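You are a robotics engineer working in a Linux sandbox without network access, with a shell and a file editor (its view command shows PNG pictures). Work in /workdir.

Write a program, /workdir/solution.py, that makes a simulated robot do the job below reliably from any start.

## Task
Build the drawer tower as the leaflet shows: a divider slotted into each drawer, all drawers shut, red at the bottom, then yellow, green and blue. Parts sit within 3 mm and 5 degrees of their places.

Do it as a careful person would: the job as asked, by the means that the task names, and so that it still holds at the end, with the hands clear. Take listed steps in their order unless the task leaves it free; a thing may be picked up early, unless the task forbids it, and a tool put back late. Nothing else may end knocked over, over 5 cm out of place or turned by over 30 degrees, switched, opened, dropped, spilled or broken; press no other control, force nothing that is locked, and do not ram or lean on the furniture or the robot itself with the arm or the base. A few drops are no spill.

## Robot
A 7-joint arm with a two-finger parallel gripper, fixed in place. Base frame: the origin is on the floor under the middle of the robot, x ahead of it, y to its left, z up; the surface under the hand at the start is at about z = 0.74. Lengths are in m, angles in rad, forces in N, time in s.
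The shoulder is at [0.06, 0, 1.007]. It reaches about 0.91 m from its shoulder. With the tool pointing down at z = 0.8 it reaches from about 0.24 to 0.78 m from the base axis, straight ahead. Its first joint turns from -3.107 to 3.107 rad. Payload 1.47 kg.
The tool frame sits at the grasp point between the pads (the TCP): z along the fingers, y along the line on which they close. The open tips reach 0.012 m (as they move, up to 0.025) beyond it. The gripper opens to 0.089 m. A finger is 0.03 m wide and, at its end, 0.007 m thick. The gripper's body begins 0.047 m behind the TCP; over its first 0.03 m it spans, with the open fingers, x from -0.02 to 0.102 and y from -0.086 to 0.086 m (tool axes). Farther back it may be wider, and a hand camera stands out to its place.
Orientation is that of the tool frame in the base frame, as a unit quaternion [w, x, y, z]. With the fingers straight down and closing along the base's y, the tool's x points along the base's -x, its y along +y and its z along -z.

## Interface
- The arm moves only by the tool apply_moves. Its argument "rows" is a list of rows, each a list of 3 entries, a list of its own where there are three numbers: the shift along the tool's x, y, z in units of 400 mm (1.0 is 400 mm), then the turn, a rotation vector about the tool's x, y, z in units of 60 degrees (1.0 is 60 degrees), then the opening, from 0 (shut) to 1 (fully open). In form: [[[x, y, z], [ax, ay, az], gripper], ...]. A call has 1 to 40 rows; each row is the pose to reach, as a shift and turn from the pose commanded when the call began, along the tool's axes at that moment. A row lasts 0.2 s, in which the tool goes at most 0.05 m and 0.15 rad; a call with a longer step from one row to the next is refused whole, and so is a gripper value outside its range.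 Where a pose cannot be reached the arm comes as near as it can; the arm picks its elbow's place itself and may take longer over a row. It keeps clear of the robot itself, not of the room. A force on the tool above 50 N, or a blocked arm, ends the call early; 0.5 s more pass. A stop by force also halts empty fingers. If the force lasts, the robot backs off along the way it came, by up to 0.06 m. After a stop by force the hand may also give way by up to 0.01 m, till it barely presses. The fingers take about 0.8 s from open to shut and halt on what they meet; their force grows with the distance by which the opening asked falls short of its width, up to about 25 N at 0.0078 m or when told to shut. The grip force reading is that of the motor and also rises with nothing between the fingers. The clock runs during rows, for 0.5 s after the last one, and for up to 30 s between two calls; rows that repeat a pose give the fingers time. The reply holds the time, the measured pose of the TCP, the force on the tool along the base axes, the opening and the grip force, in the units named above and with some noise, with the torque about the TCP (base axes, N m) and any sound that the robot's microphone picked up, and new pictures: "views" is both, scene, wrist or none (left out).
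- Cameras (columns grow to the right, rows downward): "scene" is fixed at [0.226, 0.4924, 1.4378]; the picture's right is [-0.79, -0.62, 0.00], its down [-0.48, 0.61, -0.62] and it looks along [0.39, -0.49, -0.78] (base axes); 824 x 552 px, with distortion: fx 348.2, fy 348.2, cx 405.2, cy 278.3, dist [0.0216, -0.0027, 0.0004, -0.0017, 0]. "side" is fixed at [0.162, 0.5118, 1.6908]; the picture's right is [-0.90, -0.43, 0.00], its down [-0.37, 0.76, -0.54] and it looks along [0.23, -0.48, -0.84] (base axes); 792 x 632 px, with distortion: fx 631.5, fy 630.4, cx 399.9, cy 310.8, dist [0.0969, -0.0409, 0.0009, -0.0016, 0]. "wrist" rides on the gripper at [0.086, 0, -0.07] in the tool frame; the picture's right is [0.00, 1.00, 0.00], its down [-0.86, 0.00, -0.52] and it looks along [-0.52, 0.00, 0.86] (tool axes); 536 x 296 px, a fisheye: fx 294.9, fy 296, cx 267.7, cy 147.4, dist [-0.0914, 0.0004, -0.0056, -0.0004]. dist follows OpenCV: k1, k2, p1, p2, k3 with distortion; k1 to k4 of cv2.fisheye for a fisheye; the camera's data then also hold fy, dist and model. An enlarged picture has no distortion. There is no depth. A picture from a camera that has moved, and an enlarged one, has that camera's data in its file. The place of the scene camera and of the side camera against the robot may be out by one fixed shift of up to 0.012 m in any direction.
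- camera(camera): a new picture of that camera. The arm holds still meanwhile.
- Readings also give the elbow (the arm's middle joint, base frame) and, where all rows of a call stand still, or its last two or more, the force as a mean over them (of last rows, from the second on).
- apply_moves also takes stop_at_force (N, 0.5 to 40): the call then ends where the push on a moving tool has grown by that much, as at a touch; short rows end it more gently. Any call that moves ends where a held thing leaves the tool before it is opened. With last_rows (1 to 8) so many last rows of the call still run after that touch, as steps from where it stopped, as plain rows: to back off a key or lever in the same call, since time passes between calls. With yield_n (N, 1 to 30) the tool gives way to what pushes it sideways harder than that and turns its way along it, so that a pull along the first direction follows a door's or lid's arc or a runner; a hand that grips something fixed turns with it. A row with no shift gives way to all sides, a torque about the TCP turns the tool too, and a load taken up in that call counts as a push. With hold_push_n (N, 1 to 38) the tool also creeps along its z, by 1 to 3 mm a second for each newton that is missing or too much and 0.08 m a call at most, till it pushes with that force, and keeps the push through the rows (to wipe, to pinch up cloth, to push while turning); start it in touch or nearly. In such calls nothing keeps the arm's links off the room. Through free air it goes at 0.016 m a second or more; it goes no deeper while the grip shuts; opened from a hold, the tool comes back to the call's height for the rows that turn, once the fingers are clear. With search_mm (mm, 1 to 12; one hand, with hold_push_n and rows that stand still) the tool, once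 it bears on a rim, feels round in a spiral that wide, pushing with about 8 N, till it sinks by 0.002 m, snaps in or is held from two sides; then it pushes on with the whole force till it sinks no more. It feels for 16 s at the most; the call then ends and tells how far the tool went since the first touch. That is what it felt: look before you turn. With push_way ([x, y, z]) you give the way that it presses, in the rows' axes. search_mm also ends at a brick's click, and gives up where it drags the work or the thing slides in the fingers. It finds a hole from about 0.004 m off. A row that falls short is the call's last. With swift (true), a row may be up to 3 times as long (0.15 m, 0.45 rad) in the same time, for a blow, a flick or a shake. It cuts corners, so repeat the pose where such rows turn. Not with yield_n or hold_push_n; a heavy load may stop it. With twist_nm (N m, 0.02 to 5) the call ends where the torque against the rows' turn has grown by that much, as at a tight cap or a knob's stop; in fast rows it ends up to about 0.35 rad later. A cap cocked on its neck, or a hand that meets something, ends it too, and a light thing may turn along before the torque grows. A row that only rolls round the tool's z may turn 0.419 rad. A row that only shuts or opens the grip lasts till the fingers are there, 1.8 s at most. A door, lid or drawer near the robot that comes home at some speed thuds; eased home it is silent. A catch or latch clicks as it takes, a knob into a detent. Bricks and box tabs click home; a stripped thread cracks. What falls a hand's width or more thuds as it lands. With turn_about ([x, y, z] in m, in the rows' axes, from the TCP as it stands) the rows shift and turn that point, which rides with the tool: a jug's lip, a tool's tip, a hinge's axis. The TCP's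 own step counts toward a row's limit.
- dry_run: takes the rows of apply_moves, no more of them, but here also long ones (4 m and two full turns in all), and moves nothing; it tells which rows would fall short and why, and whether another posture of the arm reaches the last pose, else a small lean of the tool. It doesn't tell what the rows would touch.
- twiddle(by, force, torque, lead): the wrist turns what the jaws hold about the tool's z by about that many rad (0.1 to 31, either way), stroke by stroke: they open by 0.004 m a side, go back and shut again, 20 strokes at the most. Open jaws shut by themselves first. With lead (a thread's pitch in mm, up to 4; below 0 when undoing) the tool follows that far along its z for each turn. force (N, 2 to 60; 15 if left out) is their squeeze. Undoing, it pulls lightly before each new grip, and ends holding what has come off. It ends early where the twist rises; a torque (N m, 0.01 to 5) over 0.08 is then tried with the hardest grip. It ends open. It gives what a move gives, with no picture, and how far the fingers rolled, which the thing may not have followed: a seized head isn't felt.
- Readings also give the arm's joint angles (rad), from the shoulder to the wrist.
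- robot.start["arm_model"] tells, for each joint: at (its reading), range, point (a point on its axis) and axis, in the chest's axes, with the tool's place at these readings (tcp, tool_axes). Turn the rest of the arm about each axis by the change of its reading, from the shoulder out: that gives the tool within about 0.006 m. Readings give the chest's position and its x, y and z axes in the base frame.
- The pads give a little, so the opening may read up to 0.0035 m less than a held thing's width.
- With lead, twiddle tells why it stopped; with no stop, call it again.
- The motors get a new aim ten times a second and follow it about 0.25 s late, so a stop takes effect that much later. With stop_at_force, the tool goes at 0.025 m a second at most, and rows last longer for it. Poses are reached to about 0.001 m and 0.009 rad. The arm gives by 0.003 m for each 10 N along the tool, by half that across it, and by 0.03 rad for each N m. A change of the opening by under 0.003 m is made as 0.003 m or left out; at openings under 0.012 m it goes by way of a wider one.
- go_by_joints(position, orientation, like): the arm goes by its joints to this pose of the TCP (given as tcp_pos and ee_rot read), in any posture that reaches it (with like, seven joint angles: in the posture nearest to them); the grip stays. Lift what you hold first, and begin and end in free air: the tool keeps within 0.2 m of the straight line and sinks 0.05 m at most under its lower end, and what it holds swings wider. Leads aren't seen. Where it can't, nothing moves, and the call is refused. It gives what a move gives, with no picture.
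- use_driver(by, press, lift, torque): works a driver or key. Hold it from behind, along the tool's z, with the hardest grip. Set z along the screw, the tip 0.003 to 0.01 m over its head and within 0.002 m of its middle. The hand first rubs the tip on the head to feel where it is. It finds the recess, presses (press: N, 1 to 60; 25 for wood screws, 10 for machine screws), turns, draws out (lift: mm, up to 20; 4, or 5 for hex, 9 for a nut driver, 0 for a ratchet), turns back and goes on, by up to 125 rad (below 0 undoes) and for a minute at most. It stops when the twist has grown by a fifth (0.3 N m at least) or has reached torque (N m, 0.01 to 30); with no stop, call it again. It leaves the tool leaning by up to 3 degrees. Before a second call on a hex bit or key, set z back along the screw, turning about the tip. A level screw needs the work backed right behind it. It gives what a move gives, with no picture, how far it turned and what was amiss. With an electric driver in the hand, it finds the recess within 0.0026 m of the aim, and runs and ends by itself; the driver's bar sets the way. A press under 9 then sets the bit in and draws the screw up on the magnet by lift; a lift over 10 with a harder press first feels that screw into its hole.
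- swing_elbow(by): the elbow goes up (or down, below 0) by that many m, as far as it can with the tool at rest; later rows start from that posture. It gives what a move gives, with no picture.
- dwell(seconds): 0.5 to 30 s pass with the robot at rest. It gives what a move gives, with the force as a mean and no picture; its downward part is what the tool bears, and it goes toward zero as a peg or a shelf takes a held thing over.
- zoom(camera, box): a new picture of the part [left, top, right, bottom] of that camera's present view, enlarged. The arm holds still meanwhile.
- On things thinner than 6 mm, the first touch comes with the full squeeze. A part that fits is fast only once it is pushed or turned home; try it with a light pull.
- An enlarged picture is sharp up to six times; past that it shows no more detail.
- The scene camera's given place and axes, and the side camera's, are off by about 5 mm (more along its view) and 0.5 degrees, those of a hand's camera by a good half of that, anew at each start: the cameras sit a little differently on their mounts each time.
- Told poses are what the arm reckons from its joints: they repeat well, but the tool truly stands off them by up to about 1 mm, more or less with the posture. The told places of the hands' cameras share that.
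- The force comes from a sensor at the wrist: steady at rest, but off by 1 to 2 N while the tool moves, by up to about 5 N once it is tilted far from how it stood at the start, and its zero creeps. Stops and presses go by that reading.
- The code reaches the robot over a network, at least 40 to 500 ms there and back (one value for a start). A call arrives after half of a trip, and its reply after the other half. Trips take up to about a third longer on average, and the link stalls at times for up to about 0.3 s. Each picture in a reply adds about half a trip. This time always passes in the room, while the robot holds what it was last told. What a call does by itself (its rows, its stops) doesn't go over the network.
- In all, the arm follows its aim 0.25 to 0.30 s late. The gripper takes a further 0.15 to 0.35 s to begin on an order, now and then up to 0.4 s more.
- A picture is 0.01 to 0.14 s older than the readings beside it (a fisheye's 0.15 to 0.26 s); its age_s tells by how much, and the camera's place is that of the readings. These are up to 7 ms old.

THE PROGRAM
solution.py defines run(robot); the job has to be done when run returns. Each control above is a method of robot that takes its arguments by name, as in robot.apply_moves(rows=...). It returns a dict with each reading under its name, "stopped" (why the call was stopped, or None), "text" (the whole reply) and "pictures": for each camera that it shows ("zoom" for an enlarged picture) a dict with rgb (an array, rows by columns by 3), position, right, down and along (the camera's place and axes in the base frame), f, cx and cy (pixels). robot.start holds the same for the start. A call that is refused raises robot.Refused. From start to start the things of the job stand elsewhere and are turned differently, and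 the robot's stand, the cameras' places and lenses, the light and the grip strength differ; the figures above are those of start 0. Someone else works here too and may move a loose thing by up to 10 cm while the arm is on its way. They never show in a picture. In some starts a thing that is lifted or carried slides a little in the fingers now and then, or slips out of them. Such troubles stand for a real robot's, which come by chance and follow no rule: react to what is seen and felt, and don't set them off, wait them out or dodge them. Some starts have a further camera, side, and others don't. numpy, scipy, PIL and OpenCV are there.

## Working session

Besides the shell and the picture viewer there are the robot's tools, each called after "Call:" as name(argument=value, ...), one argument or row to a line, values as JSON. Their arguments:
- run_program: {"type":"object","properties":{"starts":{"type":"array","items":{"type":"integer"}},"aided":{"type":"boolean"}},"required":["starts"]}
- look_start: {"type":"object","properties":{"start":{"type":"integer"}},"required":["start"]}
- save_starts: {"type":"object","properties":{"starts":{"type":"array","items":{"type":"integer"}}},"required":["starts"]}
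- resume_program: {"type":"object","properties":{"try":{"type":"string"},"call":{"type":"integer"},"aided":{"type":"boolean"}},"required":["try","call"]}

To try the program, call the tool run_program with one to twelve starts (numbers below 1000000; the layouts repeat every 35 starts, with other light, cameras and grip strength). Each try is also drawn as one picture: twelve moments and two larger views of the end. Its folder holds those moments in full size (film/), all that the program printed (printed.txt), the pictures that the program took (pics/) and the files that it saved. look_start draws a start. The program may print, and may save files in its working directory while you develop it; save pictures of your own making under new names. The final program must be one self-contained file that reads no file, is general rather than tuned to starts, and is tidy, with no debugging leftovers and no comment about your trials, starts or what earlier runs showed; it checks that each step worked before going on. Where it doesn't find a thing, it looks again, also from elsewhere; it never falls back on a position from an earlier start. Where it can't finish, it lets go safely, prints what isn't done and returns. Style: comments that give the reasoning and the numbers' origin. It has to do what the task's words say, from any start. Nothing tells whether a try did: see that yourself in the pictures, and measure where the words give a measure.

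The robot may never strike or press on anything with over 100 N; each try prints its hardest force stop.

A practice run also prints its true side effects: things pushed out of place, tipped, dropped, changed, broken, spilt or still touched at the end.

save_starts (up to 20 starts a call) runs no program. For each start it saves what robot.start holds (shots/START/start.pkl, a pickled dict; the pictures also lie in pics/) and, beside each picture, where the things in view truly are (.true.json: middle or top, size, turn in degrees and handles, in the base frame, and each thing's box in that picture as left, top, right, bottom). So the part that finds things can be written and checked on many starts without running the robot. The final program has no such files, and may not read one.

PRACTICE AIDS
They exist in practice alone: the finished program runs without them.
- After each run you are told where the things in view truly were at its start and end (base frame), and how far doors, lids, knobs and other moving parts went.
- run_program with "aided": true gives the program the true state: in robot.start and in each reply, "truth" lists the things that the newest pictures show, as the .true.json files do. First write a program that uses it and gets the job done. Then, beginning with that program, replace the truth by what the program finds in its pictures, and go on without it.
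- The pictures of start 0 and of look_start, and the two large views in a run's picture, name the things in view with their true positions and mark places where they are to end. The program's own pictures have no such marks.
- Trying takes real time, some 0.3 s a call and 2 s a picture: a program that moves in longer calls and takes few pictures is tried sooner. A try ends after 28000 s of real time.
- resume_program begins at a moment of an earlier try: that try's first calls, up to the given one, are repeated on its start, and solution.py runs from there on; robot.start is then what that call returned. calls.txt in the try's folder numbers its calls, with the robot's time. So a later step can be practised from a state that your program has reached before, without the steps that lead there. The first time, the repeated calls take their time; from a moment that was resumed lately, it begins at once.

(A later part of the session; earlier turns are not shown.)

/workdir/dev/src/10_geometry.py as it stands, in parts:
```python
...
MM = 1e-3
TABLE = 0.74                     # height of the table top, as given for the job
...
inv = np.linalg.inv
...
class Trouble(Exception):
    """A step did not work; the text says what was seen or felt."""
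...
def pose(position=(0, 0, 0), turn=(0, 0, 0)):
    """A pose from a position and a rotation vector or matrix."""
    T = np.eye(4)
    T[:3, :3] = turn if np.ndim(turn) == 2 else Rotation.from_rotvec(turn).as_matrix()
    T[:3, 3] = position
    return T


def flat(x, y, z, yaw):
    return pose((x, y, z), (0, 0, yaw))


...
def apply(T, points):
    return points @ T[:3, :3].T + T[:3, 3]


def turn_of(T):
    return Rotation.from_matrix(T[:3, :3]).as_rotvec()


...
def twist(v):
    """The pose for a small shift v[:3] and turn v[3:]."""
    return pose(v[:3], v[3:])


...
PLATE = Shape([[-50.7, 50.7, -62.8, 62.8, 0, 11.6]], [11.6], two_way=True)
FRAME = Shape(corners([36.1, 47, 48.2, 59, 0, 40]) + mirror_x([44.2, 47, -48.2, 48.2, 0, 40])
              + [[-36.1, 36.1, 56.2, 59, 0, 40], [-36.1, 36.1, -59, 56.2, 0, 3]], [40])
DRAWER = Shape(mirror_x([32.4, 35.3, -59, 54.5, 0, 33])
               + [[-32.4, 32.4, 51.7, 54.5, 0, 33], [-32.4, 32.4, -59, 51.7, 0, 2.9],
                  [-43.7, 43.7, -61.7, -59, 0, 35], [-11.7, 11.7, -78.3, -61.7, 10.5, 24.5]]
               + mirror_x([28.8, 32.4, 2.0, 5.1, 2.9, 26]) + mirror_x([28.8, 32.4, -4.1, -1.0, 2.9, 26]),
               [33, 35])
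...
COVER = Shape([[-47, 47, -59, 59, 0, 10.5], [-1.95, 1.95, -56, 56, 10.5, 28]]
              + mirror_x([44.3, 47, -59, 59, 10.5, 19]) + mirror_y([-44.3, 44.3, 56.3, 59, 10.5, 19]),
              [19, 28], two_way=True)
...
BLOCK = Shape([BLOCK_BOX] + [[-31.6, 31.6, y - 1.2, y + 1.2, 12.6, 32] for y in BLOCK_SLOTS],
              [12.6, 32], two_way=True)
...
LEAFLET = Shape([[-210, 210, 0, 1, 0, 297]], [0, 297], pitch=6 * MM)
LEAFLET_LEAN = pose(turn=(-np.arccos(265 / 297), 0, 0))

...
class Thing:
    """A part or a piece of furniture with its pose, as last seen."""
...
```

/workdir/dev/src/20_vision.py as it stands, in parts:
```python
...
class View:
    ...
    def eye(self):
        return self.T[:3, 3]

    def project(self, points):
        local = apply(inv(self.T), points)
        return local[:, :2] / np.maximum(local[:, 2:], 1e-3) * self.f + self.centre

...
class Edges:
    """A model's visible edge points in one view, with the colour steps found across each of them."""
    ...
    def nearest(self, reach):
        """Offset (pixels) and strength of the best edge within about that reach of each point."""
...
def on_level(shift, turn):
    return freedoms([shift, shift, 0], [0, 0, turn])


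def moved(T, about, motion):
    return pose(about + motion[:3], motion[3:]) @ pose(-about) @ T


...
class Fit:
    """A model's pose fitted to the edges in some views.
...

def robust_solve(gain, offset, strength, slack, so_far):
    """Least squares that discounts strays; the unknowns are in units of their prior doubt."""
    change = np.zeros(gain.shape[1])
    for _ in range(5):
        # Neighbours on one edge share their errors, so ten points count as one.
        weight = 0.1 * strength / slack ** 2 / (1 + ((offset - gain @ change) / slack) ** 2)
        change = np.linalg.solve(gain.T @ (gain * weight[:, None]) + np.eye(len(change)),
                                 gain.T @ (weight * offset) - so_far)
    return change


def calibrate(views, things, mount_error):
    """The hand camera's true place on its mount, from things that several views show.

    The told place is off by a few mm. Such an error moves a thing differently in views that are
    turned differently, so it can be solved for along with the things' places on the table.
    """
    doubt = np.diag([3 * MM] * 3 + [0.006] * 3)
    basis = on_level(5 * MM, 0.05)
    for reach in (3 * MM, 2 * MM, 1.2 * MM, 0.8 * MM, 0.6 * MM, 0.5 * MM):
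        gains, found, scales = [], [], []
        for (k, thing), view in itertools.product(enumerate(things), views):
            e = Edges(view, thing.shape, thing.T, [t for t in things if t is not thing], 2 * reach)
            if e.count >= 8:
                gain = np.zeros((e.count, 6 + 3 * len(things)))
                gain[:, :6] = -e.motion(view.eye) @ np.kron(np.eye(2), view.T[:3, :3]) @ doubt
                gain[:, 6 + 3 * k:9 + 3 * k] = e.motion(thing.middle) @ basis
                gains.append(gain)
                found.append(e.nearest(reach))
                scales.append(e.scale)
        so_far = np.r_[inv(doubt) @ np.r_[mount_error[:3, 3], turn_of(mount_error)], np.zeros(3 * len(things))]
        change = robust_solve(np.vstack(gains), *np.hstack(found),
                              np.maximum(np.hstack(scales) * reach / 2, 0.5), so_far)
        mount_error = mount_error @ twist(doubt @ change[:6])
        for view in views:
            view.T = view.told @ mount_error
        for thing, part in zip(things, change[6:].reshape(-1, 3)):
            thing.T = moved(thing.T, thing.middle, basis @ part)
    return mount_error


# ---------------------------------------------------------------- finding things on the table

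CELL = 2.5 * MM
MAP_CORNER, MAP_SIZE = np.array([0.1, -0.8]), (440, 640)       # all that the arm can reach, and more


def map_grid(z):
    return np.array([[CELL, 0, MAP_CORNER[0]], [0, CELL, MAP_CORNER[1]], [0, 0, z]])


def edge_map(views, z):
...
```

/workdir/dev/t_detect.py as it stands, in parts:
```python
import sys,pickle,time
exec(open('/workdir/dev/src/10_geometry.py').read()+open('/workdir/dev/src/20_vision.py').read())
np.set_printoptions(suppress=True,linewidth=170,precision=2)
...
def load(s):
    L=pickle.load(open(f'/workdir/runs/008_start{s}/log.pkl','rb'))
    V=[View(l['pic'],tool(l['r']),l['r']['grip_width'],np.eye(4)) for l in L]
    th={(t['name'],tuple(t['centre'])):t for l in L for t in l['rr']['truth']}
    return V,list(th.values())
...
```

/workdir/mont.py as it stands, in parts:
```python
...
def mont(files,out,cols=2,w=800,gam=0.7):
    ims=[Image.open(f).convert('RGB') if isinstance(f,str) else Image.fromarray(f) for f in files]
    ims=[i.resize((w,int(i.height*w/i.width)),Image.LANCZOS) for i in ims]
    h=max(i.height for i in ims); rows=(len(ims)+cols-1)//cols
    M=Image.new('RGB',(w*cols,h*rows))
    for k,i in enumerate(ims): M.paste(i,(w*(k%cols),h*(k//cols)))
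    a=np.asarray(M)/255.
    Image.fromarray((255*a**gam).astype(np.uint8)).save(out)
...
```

View /workdir/start0/pics/000_side.png

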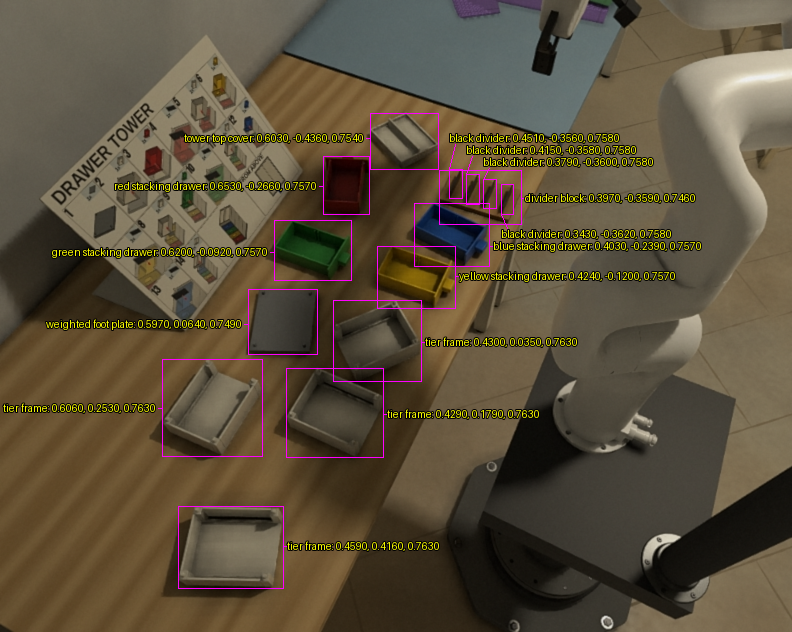

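```bash
cd /workdir && cat > dev/v1.py <<'E'
import sys; sys.path.insert(0,'/workdir'); sys.path.insert(0,'/workdir/dev')
from t_detect import *
from mont import mont
ims=[]
for s in (2,12):
    V,th=load(s)
    ims+=[v.rgb for v in V]
    print([t for t in th if 'leaf' in t['name']])
mont(ims,'/workdir/m1.png',4,480,1.0)
E
python3 dev/v1.py; cat mont.py
```

```text
[]
[{'name': 'drawer tower leaflet', 'centre': [0.749, 0.074, 0.873], 'size': [0.42, 0.193, 0.265], 'yaw': -83.0, 'tilt': 0, 'foot_top_z': [0.74, 1.005]}]
import sys, numpy as np
from PIL import Image
def mont(files,out,cols=2,w=800,gam=0.7):
    ims=[Image.open(f).convert('RGB') if isinstance(f,str) else Image.fromarray(f) for f in files]
    ims=[i.resize((w,int(i.height*w/i.width)),Image.LANCZOS) for i in ims]
    h=max(i.height for i in ims); rows=(len(ims)+cols-1)//cols
    M=Image.new('RGB',(w*cols,h*rows))
    for k,i in enumerate(ims): M.paste(i,(w*(k%cols),h*(k//cols)))
    a=np.asarray(M)/255.
    Image.fromarray((255*a**gam).astype(np.uint8)).save(out)
if __name__=='__main__':
    mont(sys.argv[4:],sys.argv[1],int(sys.argv[2]),int(sys.argv[3]))
```

View /workdir/m1.png

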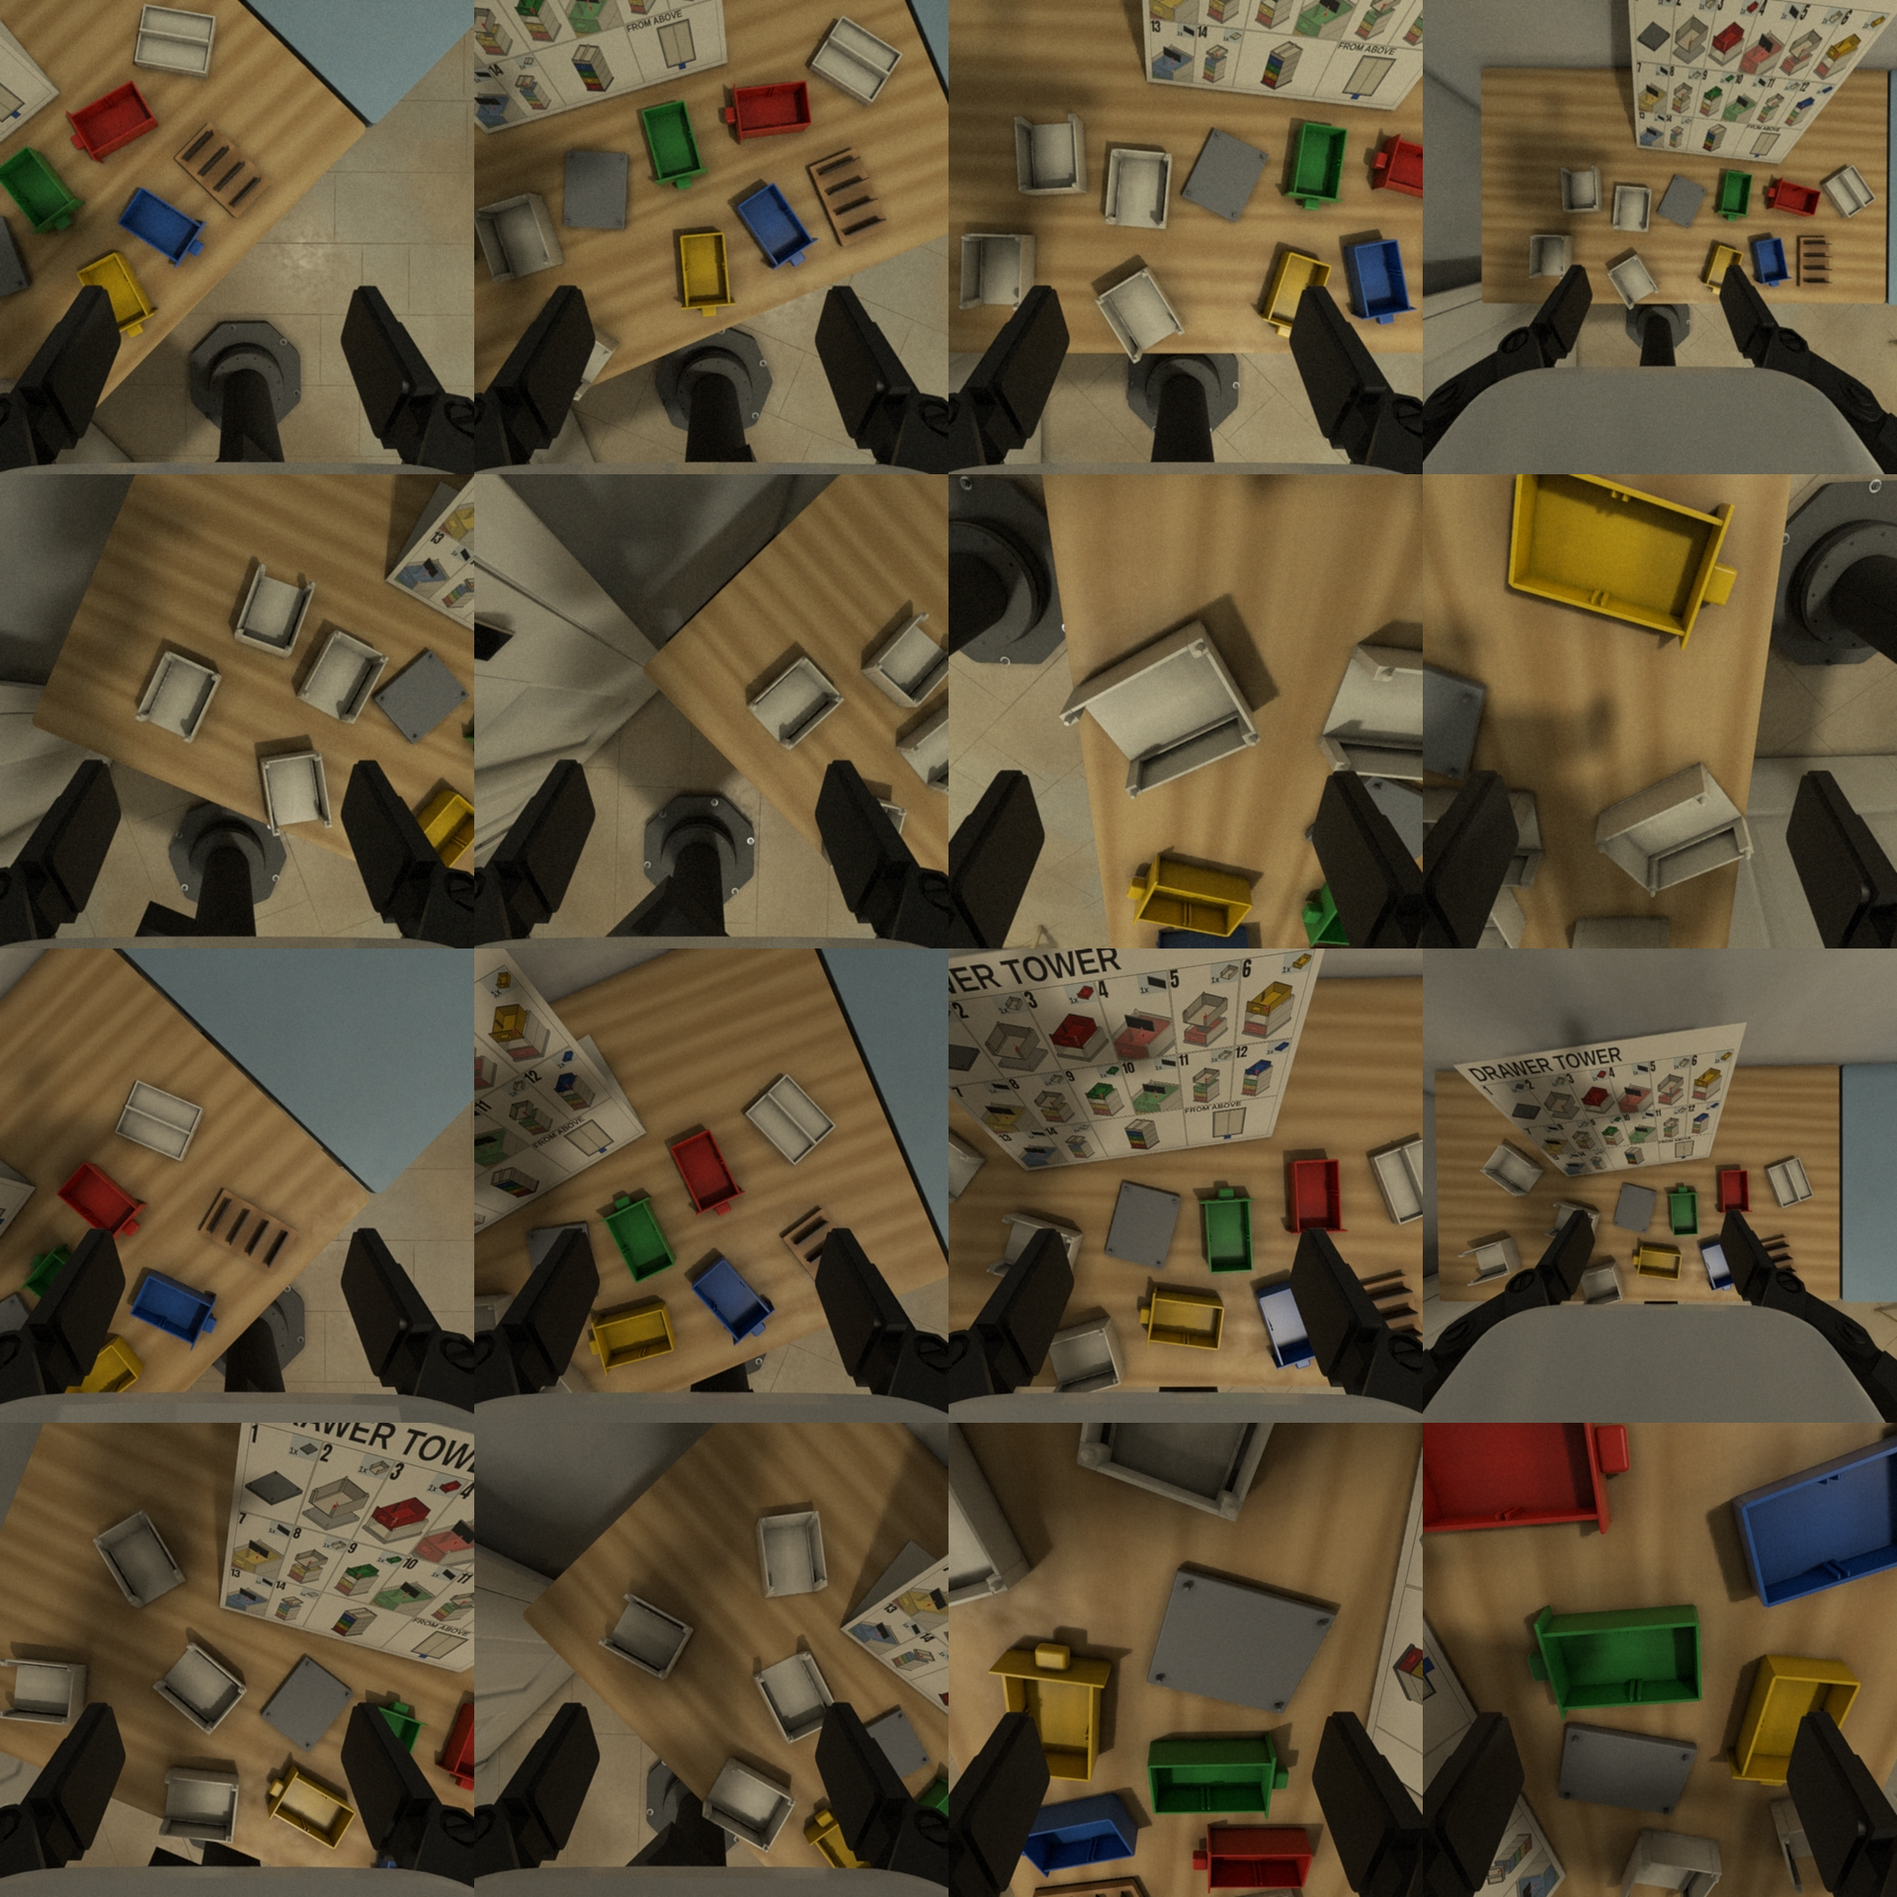

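```bash
cd /workdir && cat > dev/t_leaf.py <<'E'
import sys; sys.path.insert(0,'/workdir'); sys.path.insert(0,'/workdir/dev')
from t_detect import *
from mont import mont
SH={'weighted':PLATE,'tier':FRAME,'stacking':DRAWER,'cover':COVER,'block':BLOCK}
def true_things(th):
    out=[]
    for t in th:
        for k,sh in SH.items():
            if k in t['name']:
                T=flat(*t['centre'][:2],TABLE,np.radians(t['yaw']))
                if sh is DRAWER: T=T@pose((0,.0117,0))
                out.append(Thing(t['name'],sh,T))
    return out
if __name__=='__main__':
  ims=[]
  for s in (1,12,13,16,17,19,2,4,5,8):
    V,th=load(s); TT=true_things(th); things=[Thing(t.name,t.shape,t.T) for t in TT]
    for t in things: t.T=Fit(t.shape,t.T,V,on_level(.007,.05)).T
    e0=np.array([(a.middle-b.middle)[:2] for a,b in zip(things,TT)])*1e3
    t0=time.time(); M=calibrate(V,things,np.eye(4)); t1=time.time()
    e1=np.array([(a.middle-b.middle)[:2] for a,b in zip(things,TT)])*1e3
    M2=calibrate(V,things,M)
    e2=np.array([(a.middle-b.middle)[:2] for a,b in zip(things,TT)])*1e3
    print(s,f'{t1-t0:.1f}s',e0.mean(0),e0.std(0),'->',e1.mean(0),e1.std(0),'->',e2.mean(0),e2.std(0),'M',M[:3,3]*1e3,turn_of(M)*1e3,M2[:3,3]*1e3,turn_of(M2)*1e3)
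    pickle.dump(M2,open(f'dev/M{s}.pkl','wb'))
    L=[t for t in th if 'leaf' in t['name']]
    if L and len(ims)<6:
        L=L[0]; T=flat(*L['centre'][:2],TABLE,np.radians(L['yaw']))@pose((0,-.0965,0))@LEAFLET_LEAN
        v,u=np.mgrid[330:-30:-1,-250:250]; P=apply(T,np.c_[u.ravel(),0*u.ravel(),v.ravel()]*MM)
        uv=V[3].project(P).reshape(*u.shape,2).astype(np.float32); im=cv2.remap(V[3].rgb,uv[...,0],uv[...,1],cv2.INTER_LINEAR)
        cv2.rectangle(im,(40,33),(460,330),(255,0,255),1); ims.append(im)
  mont(ims,'m1.png',3,600,.7)
E
python3 dev/t_leaf.py
```

```text
1 2.1s [3.22 2.2 ] [1.66 2.53] -> [1.07 1.02] [0.69 1.81] -> [0.53 0.44] [0.51 1.4 ] M [-0.27 -0.04 -5.21] [-4.44 -0.19 -5.4 ] [-0.46  2.9  -7.99] [ 1.05  0.52 -4.79]
12 1.5s [6.54 1.08] [1.75 2.3 ] -> [3.51 1.35] [1.39 1.4 ] -> [1.04 1.04] [1.34 0.56] M [ 3.09  3.1  -4.81] [ 0.49 -7.45  2.77] [ 2.97  2.6  -2.56] [-5.95 -7.46  2.82]
13 1.7s [2.18 0.83] [1.72 1.87] -> [ 0.32 -0.32] [0.63 0.75] -> [ 0.2  -0.49] [0.64 0.74] M [ 0.23  2.14 -7.14] [ 0.94 -1.48  3.4 ] [ 0.15  2.5  -7.31] [ 1.32 -1.24  3.48]
16 1.4s [0.65 0.68] [0.72 0.81] -> [-0.27  1.64] [0.72 0.56] -> [-0.27  1.63] [0.73 0.56] M [-2.91  1.19 -0.52] [0.17 2.59 1.  ] [-2.91  1.19 -0.52] [0.18 2.6  1.03]
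17 2.1s [ 0.04 -0.41] [1.06 0.81] -> [ 1.01 -1.33] [1.02 0.52] -> [ 1.01 -1.33] [1.01 0.52] M [-0.99 -0.8   3.02] [ 0.33  2.59 -6.54] [-0.99 -0.8   3.03] [ 0.32  2.61 -6.53]
19 1.6s [4.28 2.99] [1.6  1.67] -> [2.63 2.84] [1.26 0.96] -> [1.03 1.2 ] [0.67 0.39] M [-1.78 -0.72  2.8 ] [-4.43  3.88 -0.39] [-0.44  0.75  3.98] [-4.46  4.43  2.48]
2 2.1s [3.55 4.97] [1.06 1.28] -> [2.16 4.28] [1.62 0.9 ] -> [0.29 1.43] [0.36 0.59] M [-0.52  1.88 -1.33] [-0.45  3.4  -8.3 ] [ 2.12  1.47 -0.58] [-3.38  3.73 -2.99]
4 2.0s [0.45 0.88] [1.23 0.82] -> [1.25 0.98] [1.   0.48] -> [1.25 0.98] [1.   0.48] M [ 0.93 -0.56  2.35] [ 2.16 -2.01 -1.54] [ 0.93 -0.56  2.35] [ 2.17 -2.01 -1.53]
5 2.0s [0.67 0.84] [1.41 1.51] -> [-0.27  1.15] [0.67 1.18] -> [-0.26  0.9 ] [0.69 0.9 ] M [ 0.47  1.87 -5.73] [ 0.44 -3.78 -2.11] [ 0.47  1.96 -5.79] [ 0.57 -3.82 -2.06]
8 1.9s [ 0.02 -3.23] [1.68 1.74] -> [ 0.54 -2.87] [1.65 1.01] -> [ 0.85 -0.13] [0.47 0.34] M [-0.59 -0.24 -3.53] [ 1.12 -2.82  5.22] [-3.65  0.09 -3.45] [ 1.23 -2.32  0.31]
```

View /workdir/m1.png

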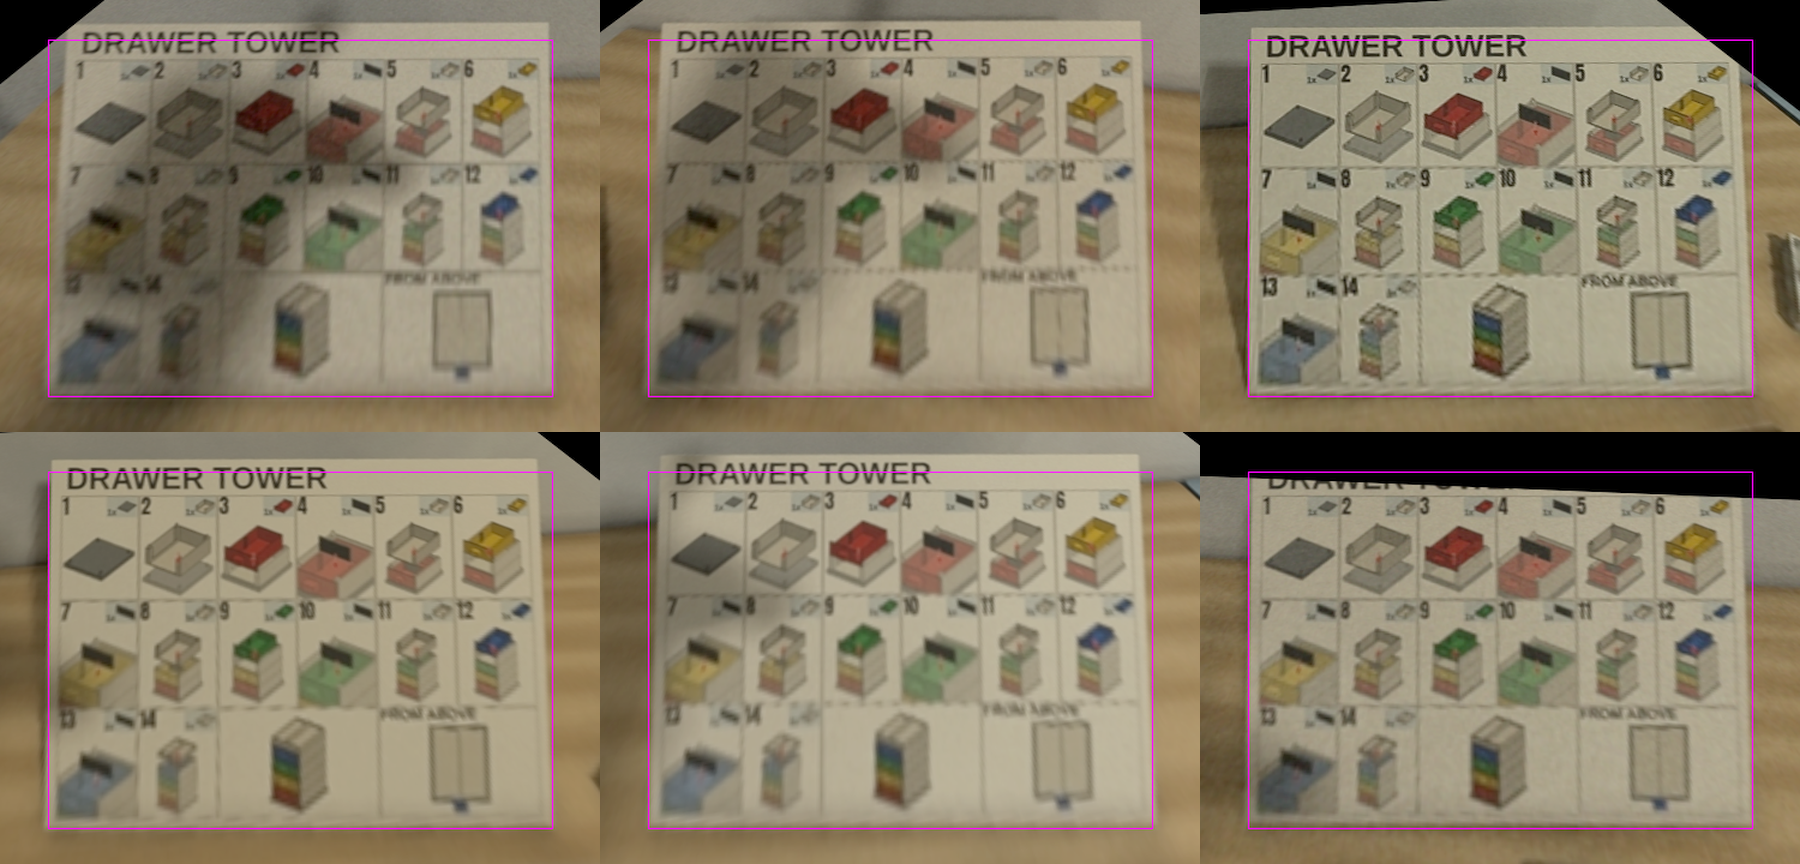

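```bash
cd /workdir && python3 - <<'E'
import re
s=open('dev/src/20_vision.py').read()
a=s.index('def calibrate('); b=s.index('# ---------------------------------------------------------------- finding things')
s=s[:a]+'''def calibrate(views, things, mount_error):
    """The hand camera's true place on its mount, from things that several views show.

    The told place is off by a few mm. Such an error moves a thing differently in views that are
    turned differently, so it can be solved for along with the things' places on the table. In the
    first round each thing is fitted to each view alone, so that the right edges are paired.
    """
    doubt = np.diag([3 * MM, 3 * MM, 5 * MM, 0.006, 0.006, 0.006])
    basis = on_level(8 * MM, 0.05)
    for first, reach in ((True, 1.2 * MM), (False, 1.2 * MM), (False, 0.8 * MM), (False, 0.5 * MM), (False, 0.5 * MM)):
        gains, found, scales = [], [], []
        for (k, thing), view in itertools.product(enumerate(things), views):
            others, T = [t for t in things if t is not thing], thing.T
            if first:
                alone = Fit(thing.shape, T, [view], basis, others)
                if alone.match < 0.3 or alone.seen < 0.25:
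                    continue
                T = alone.T
            e = Edges(view, thing.shape, T, others, 2 * reach)
            if e.count >= 8:
                motion = e.motion(thing.middle)
                gain = np.zeros((e.count, 6 + 3 * len(things)))
                gain[:, :6] = -e.motion(view.eye) @ np.kron(np.eye(2), view.T[:3, :3]) @ doubt
                gain[:, 6 + 3 * k:9 + 3 * k] = motion @ basis
                offset, strength = e.nearest(reach)
                offset += motion @ np.r_[apply(T, thing.shape.middle) - thing.middle, turn_of(T @ inv(thing.T))]
                gains.append(gain)
                found.append((offset, strength))
                scales.append(e.scale)
        if not gains:
            raise Trouble('the parts are not seen well enough to calibrate the hand camera')
        so_far = np.r_[inv(doubt) @ np.r_[mount_error[:3, 3], turn_of(mount_error)], np.zeros(3 * len(things))]
        change = robust_solve(np.vstack(gains), *np.hstack(found),
                              np.maximum(np.hstack(scales) * reach / 2, 0.5), so_far, rounds=15 if first else 5)
        mount_error = mount_error @ twist(doubt @ change[:6])
        for view in views:
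            view.T = view.told @ mount_error
        for thing, part in zip(things, change[6:].reshape(-1, 3)):
            thing.T = moved(thing.T, thing.middle, basis @ part)
    return mount_error


'''+s[b:]
s=s.replace("def robust_solve(gain, offset, strength, slack, so_far):","def robust_solve(gain, offset, strength, slack, so_far, rounds=5):").replace("    for _ in range(5):\n        # Neigh","    for _ in range(rounds):\n        # Neigh")
open('dev/src/20_vision.py','w').write(s)
s=open('dev/src/10_geometry.py').read()
s=s.replace("LEAFLET_LEAN = pose(turn=(-np.arccos(265 / 297), 0, 0))","LEAFLET_LEAN = pose((0, 0, 5 * MM), (-np.radians(30), 0, 0))")
open('dev/src/10_geometry.py','w').write(s)
E
python3 dev/t_leaf.py
```

```text
1 4.1s [3.22 2.2 ] [1.66 2.53] -> [ 0.55 -0.32] [0.5  0.34] -> [ 0.55 -0.31] [0.5  0.34] M [-0.51  3.11 -8.18] [ 1.43  0.59 -4.77] [-0.51  3.11 -8.18] [ 1.43  0.59 -4.77]
12 4.5s [6.54 1.08] [1.75 2.3 ] -> [0.74 0.93] [0.83 0.48] -> [0.74 0.93] [0.83 0.48] M [ 2.97  2.57 -2.49] [-6.02 -7.49  2.71] [ 2.98  2.57 -2.5 ] [-6.02 -7.51  2.71]
13 4.4s [2.18 0.83] [1.72 1.87] -> [ 0.18 -0.76] [0.63 0.36] -> [ 0.18 -0.76] [0.63 0.36] M [ 0.13  2.49 -7.34] [ 1.3  -1.2   3.46] [ 0.13  2.5  -7.34] [ 1.31 -1.2   3.46]
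16 4.2s [0.65 0.68] [0.72 0.81] -> [-0.55  1.51] [0.6  0.49] -> [-0.55  1.51] [0.6  0.49] M [-2.89  1.22 -0.56] [0.27 2.54 1.12] [-2.89  1.22 -0.56] [0.27 2.54 1.11]
17 3.8s [ 0.04 -0.41] [1.06 0.81] -> [ 0.91 -0.86] [0.78 1.12] -> [ 0.76 -1.19] [0.55 0.41] M [-0.87 -0.81  3.1 ] [ 0.28  2.26 -6.65] [-0.98 -0.79  3.01] [ 0.35  2.58 -6.49]
19 4.9s [4.28 2.99] [1.6  1.67] -> [1.03 1.2 ] [0.67 0.39] -> [1.02 1.2 ] [0.67 0.39] M [-0.44  0.74  3.99] [-4.48  4.44  2.49] [-0.44  0.74  3.99] [-4.48  4.43  2.48]
2 4.6s [3.55 4.97] [1.06 1.28] -> [0.31 1.29] [0.39 0.43] -> [0.3  1.29] [0.38 0.43] M [ 2.12  1.47 -0.57] [-3.4   3.75 -2.95] [ 2.12  1.47 -0.57] [-3.39  3.74 -2.95]
4 4.1s [0.45 0.88] [1.23 0.82] -> [1.09 0.97] [0.69 0.46] -> [1.09 0.97] [0.69 0.46] M [ 0.94 -0.49  2.32] [ 2.41 -2.07 -1.57] [ 0.94 -0.49  2.32] [ 2.4  -2.07 -1.57]
5 3.6s [0.67 0.84] [1.41 1.51] -> [-0.25  0.9 ] [0.69 0.89] -> [-0.26  0.9 ] [0.69 0.9 ] M [ 0.46  1.99 -5.8 ] [ 0.64 -3.81 -2.08] [ 0.47  1.97 -5.8 ] [ 0.59 -3.81 -2.07]
8 4.0s [ 0.02 -3.23] [1.68 1.74] -> [ 0.82 -0.05] [0.45 0.35] -> [ 0.82 -0.05] [0.45 0.35] M [-3.79  0.16 -3.41] [ 1.27 -2.2   0.2 ] [-3.79  0.16 -3.41] [ 1.27 -2.21  0.2 ]
```

View /workdir/m1.png

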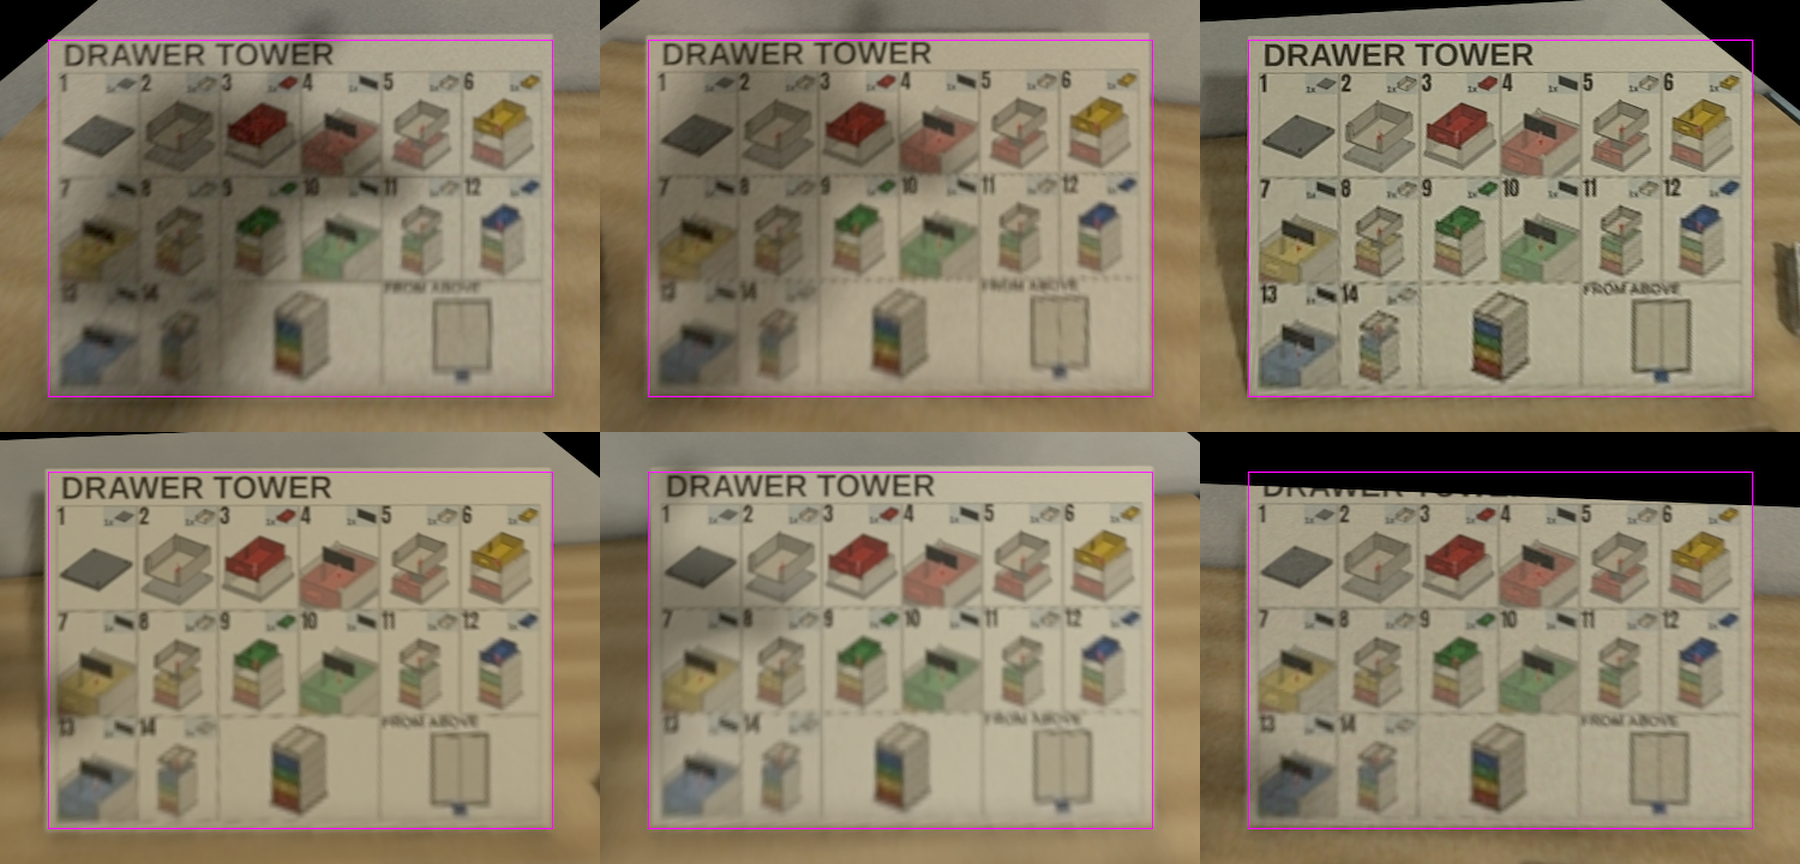

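```bash
cd /workdir && cut -c1-220 runs/006_start0/printed.txt | head -70
```

```text
(536, 536, 3) 125.0 267.8 267.8 [-0.0046 -0.002  -1.    ]
(536, 536, 3) 407.8 267.1 266.3 [-0.0045 -0.002  -1.    ]
(536, 536, 3) 125.0 267.8 267.8 [-0.0045 -0.002  -1.    ]
(536, 536, 3) 162.4 266.8 265.1 [-0.0045 -0.0019 -1.    ]
[ 0.   0.2 -0.6 -2.3  1.7  1. ]
[0. 0. 0.] [-0.1  0.   0.1 -2.  -0.3  1. ]
[0. 0. 0.] [-0.1  0.   0.1 -2.  -0.3  1. ]
[0. 0. 0.] [-0.1  0.   0.1 -2.  -0.3  1. ]
[0.3 0.  0. ] [-0.4 -0.1  0.1 -2.  -0.3  1. ]
[0.3 0.  0. ] [-0.7 -0.2  0.1 -2.  -0.3  1. ]
[0.3 0.  0. ] [ 0.   0.6 -0.1 -2.  -0.3  1. ]
[0.3 0.  0. ] [ 0.2 -0.5  0.1 -2.  -0.3  1. ]
[0.3 0.  0. ] [-0.2 -0.4  0.1 -2.  -0.3  1. ]
[0.  0.3 0. ] [-0.3 -0.2  0.1 -2.  -0.3  1. ]
[0.  0.3 0. ] [-0.4  0.1  0.1 -2.  -0.3  1. ]
[0.  0.3 0. ] [-0.5  0.4  0.1 -2.  -0.3  1. ]
[0.  0.3 0. ] [ 0.3 -0.1  0.1 -2.  -0.3  1. ]
[0. 0. 3.] [ 0.   0.  -0.2 -2.  -0.3  1. ]
[0. 0. 3.] [ 0.3 -0.3 -0.1 -2.  -0.3  1. ]
[0. 0. 3.] [ 0.3 -0.2  0.  -2.  -0.3  1. ]
[0. 0. 3.] [ 0.4 -0.2  0.2 -2.  -0.3  1. ]
[0. 0. 0.] [ 0.5 -0.2  0.2 -2.  -0.3  1. ]
[0. 0. 0.] [ 0.5 -0.2  0.2 -2.  -0.3  1. ]
[  0.   0. -20.] [ 0.  -0.2  0.2 -2.  -0.3  1. ]
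[ 0.  0. 20.] [-0.3 -0.1 -0.3 -2.  -0.3  1. ]
[  0.   0. -20.] [ 0.2  0.4  0.2 -2.  -0.3  1. ]
[ 0.  0. 20.] [-0.2 -0.2 -0.2 -2.  -0.3  1. ]
frame at [0.4292, 0.2232, 0.7821] [-0.2, 0.0, 0.2] [0.0, -0.03, 0.0] 0.022 0.2 None None
shut [0.4292, 0.2232, 0.7821] [-0.1, 0.0, 0.3] [-0.04, -0.03, 0.01] 0.0028 22.1 None None
lifted [0.4287, 0.2241, 0.9024] [0.0, 0.0, -0.3] [0.04, 0.0, 0.0] 0.0028 22.0 None None
[ 0.3 -0.1  0.7  2.3 -3.8 -1.8]
down [0.5554, 0.0449, 0.7941] [-0.2, 0.7, 0.6] [0.02, -0.04, 0.04] 0.0028 21.8 stopped in row 13: the force on the tool changed by as much as was asked; the commanded pose now lies on the row's line, as far along as the 
[-0.6  0.9 -0.4 -1.7  1.1  2.6]
ow a turn about the tool's z of: [5.585, -1.745]
chest position: [0.0001, 0.0, 1.0069]
chest axes: [[1.0, 0.0, 0.0], [0.0, 1.0, 0.0], [0.0, 0.0, 1.0]]
stopped in row 13: the force on the tool changed by as much as was asked; the commanded pose now lies on the row's line, as far along as the tool got
down2 [0.5557, 0.045, 0.7941] [-3.4, 2.4, 6.4] [0.16, 0.09, 0.09] 0.0028 22.4 None None
[-0.3  1.  -0.4  0.   0.   2.6]
drawer at [0.3591, -0.1248, 0.773] [-0.3, 0.2, 0.2] [-0.04, -0.05, 0.0] 0.04 0.2 None None
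shut [0.359, -0.1248, 0.773] [-0.5, 0.2, 0.4] [-0.03, -0.06, 0.0] 0.0239 24.8 None None
lifted [0.3572, -0.1241, 0.8923] [-0.2, 0.1, -0.3] [-0.02, 0.0, -0.01] 0.0239 25.1 None None
[ 0.3  0.2  0.  -4.6  7.7  5.4]
down [0.631, -0.0087, 0.7872] [-0.4, 0.0, 3.0] [0.04, -0.07, 0.02] 0.0239 24.6 None None
[ 0.7  0.  -0.1 -3.7 -9.5 -1.8]

grip_width: 0.0239
gripper_force: 24.6
joint angles: [-0.04, 0.56, 0.03, 1.819, -0.028, 0.754, -1.993]
elbow: [0.2601, -0.0069, 1.227]
joints allow a turn about the tool's z of: [5.585, -1.571]
chest position: [0.0, 0.0, 1.0069]
chest axes: [[1.0, 0.0, 0.0001], [0.0, 1.0, 0.0], [-0.0001, 0.0, 1.0]]
down2 [0.6312, -0.009, 0.787] [-1.5, -0.1, 8.3] [0.08, 0.16, 0.06] 0.0239 24.8 None None
[  0.9  -0.3  -0.3   0.7 -10.   -1.8]
div at [0.4516, -0.3579, 0.7828] [-0.4, 0.1, 0.3] [-0.01, -0.05, 0.0] 0.0127 0.0 None None
shut [0.4516, -0.3579, 0.7827] [-0.3, 0.1, 0.2] [0.0, -0.03, 0.0] 0.0024 22.2 None None
lifted [0.4517, -0.3565, 0.9032] [-0.3, 0.1, 0.3] [-0.01, -0.04, 0.0] 0.0024 21.1 None None
[ 1.3 -0.5 -0.3 -0.4  2.  -0. ]
down [0.5981, 0.0641, 0.8266] [-0.3, 0.2, 0.9] [-0.02, -0.04, -0.01] 0.0024 20.8 stopped in row 4: the force on the tool changed by as much as was asked; the commanded pose now lies on the row's line, as far along as the
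[ 0.7  0.9 30.8 -0.4  2.  -0. ]
low a turn about the tool's z of: [0.349, -6.283]
chest position: [0.0001, 0.0, 1.0069]
chest axes: [[1.0, 0.0, 0.0], [0.0, 1.0, 0.0], [0.0, 0.0, 1.0]]
stopped in row 4: the force on the tool changed by as much as was asked; the commanded pose now lies on the row's line, as far along as the tool got
down2 [0.5979, 0.0632, 0.8243] [-0.2, 0.0, 0.3] [-0.01, -0.03, 0.0] 0.0024 22.0 None None
[ 0.5  0.  28.5 -0.4  2.  -0. ]
```

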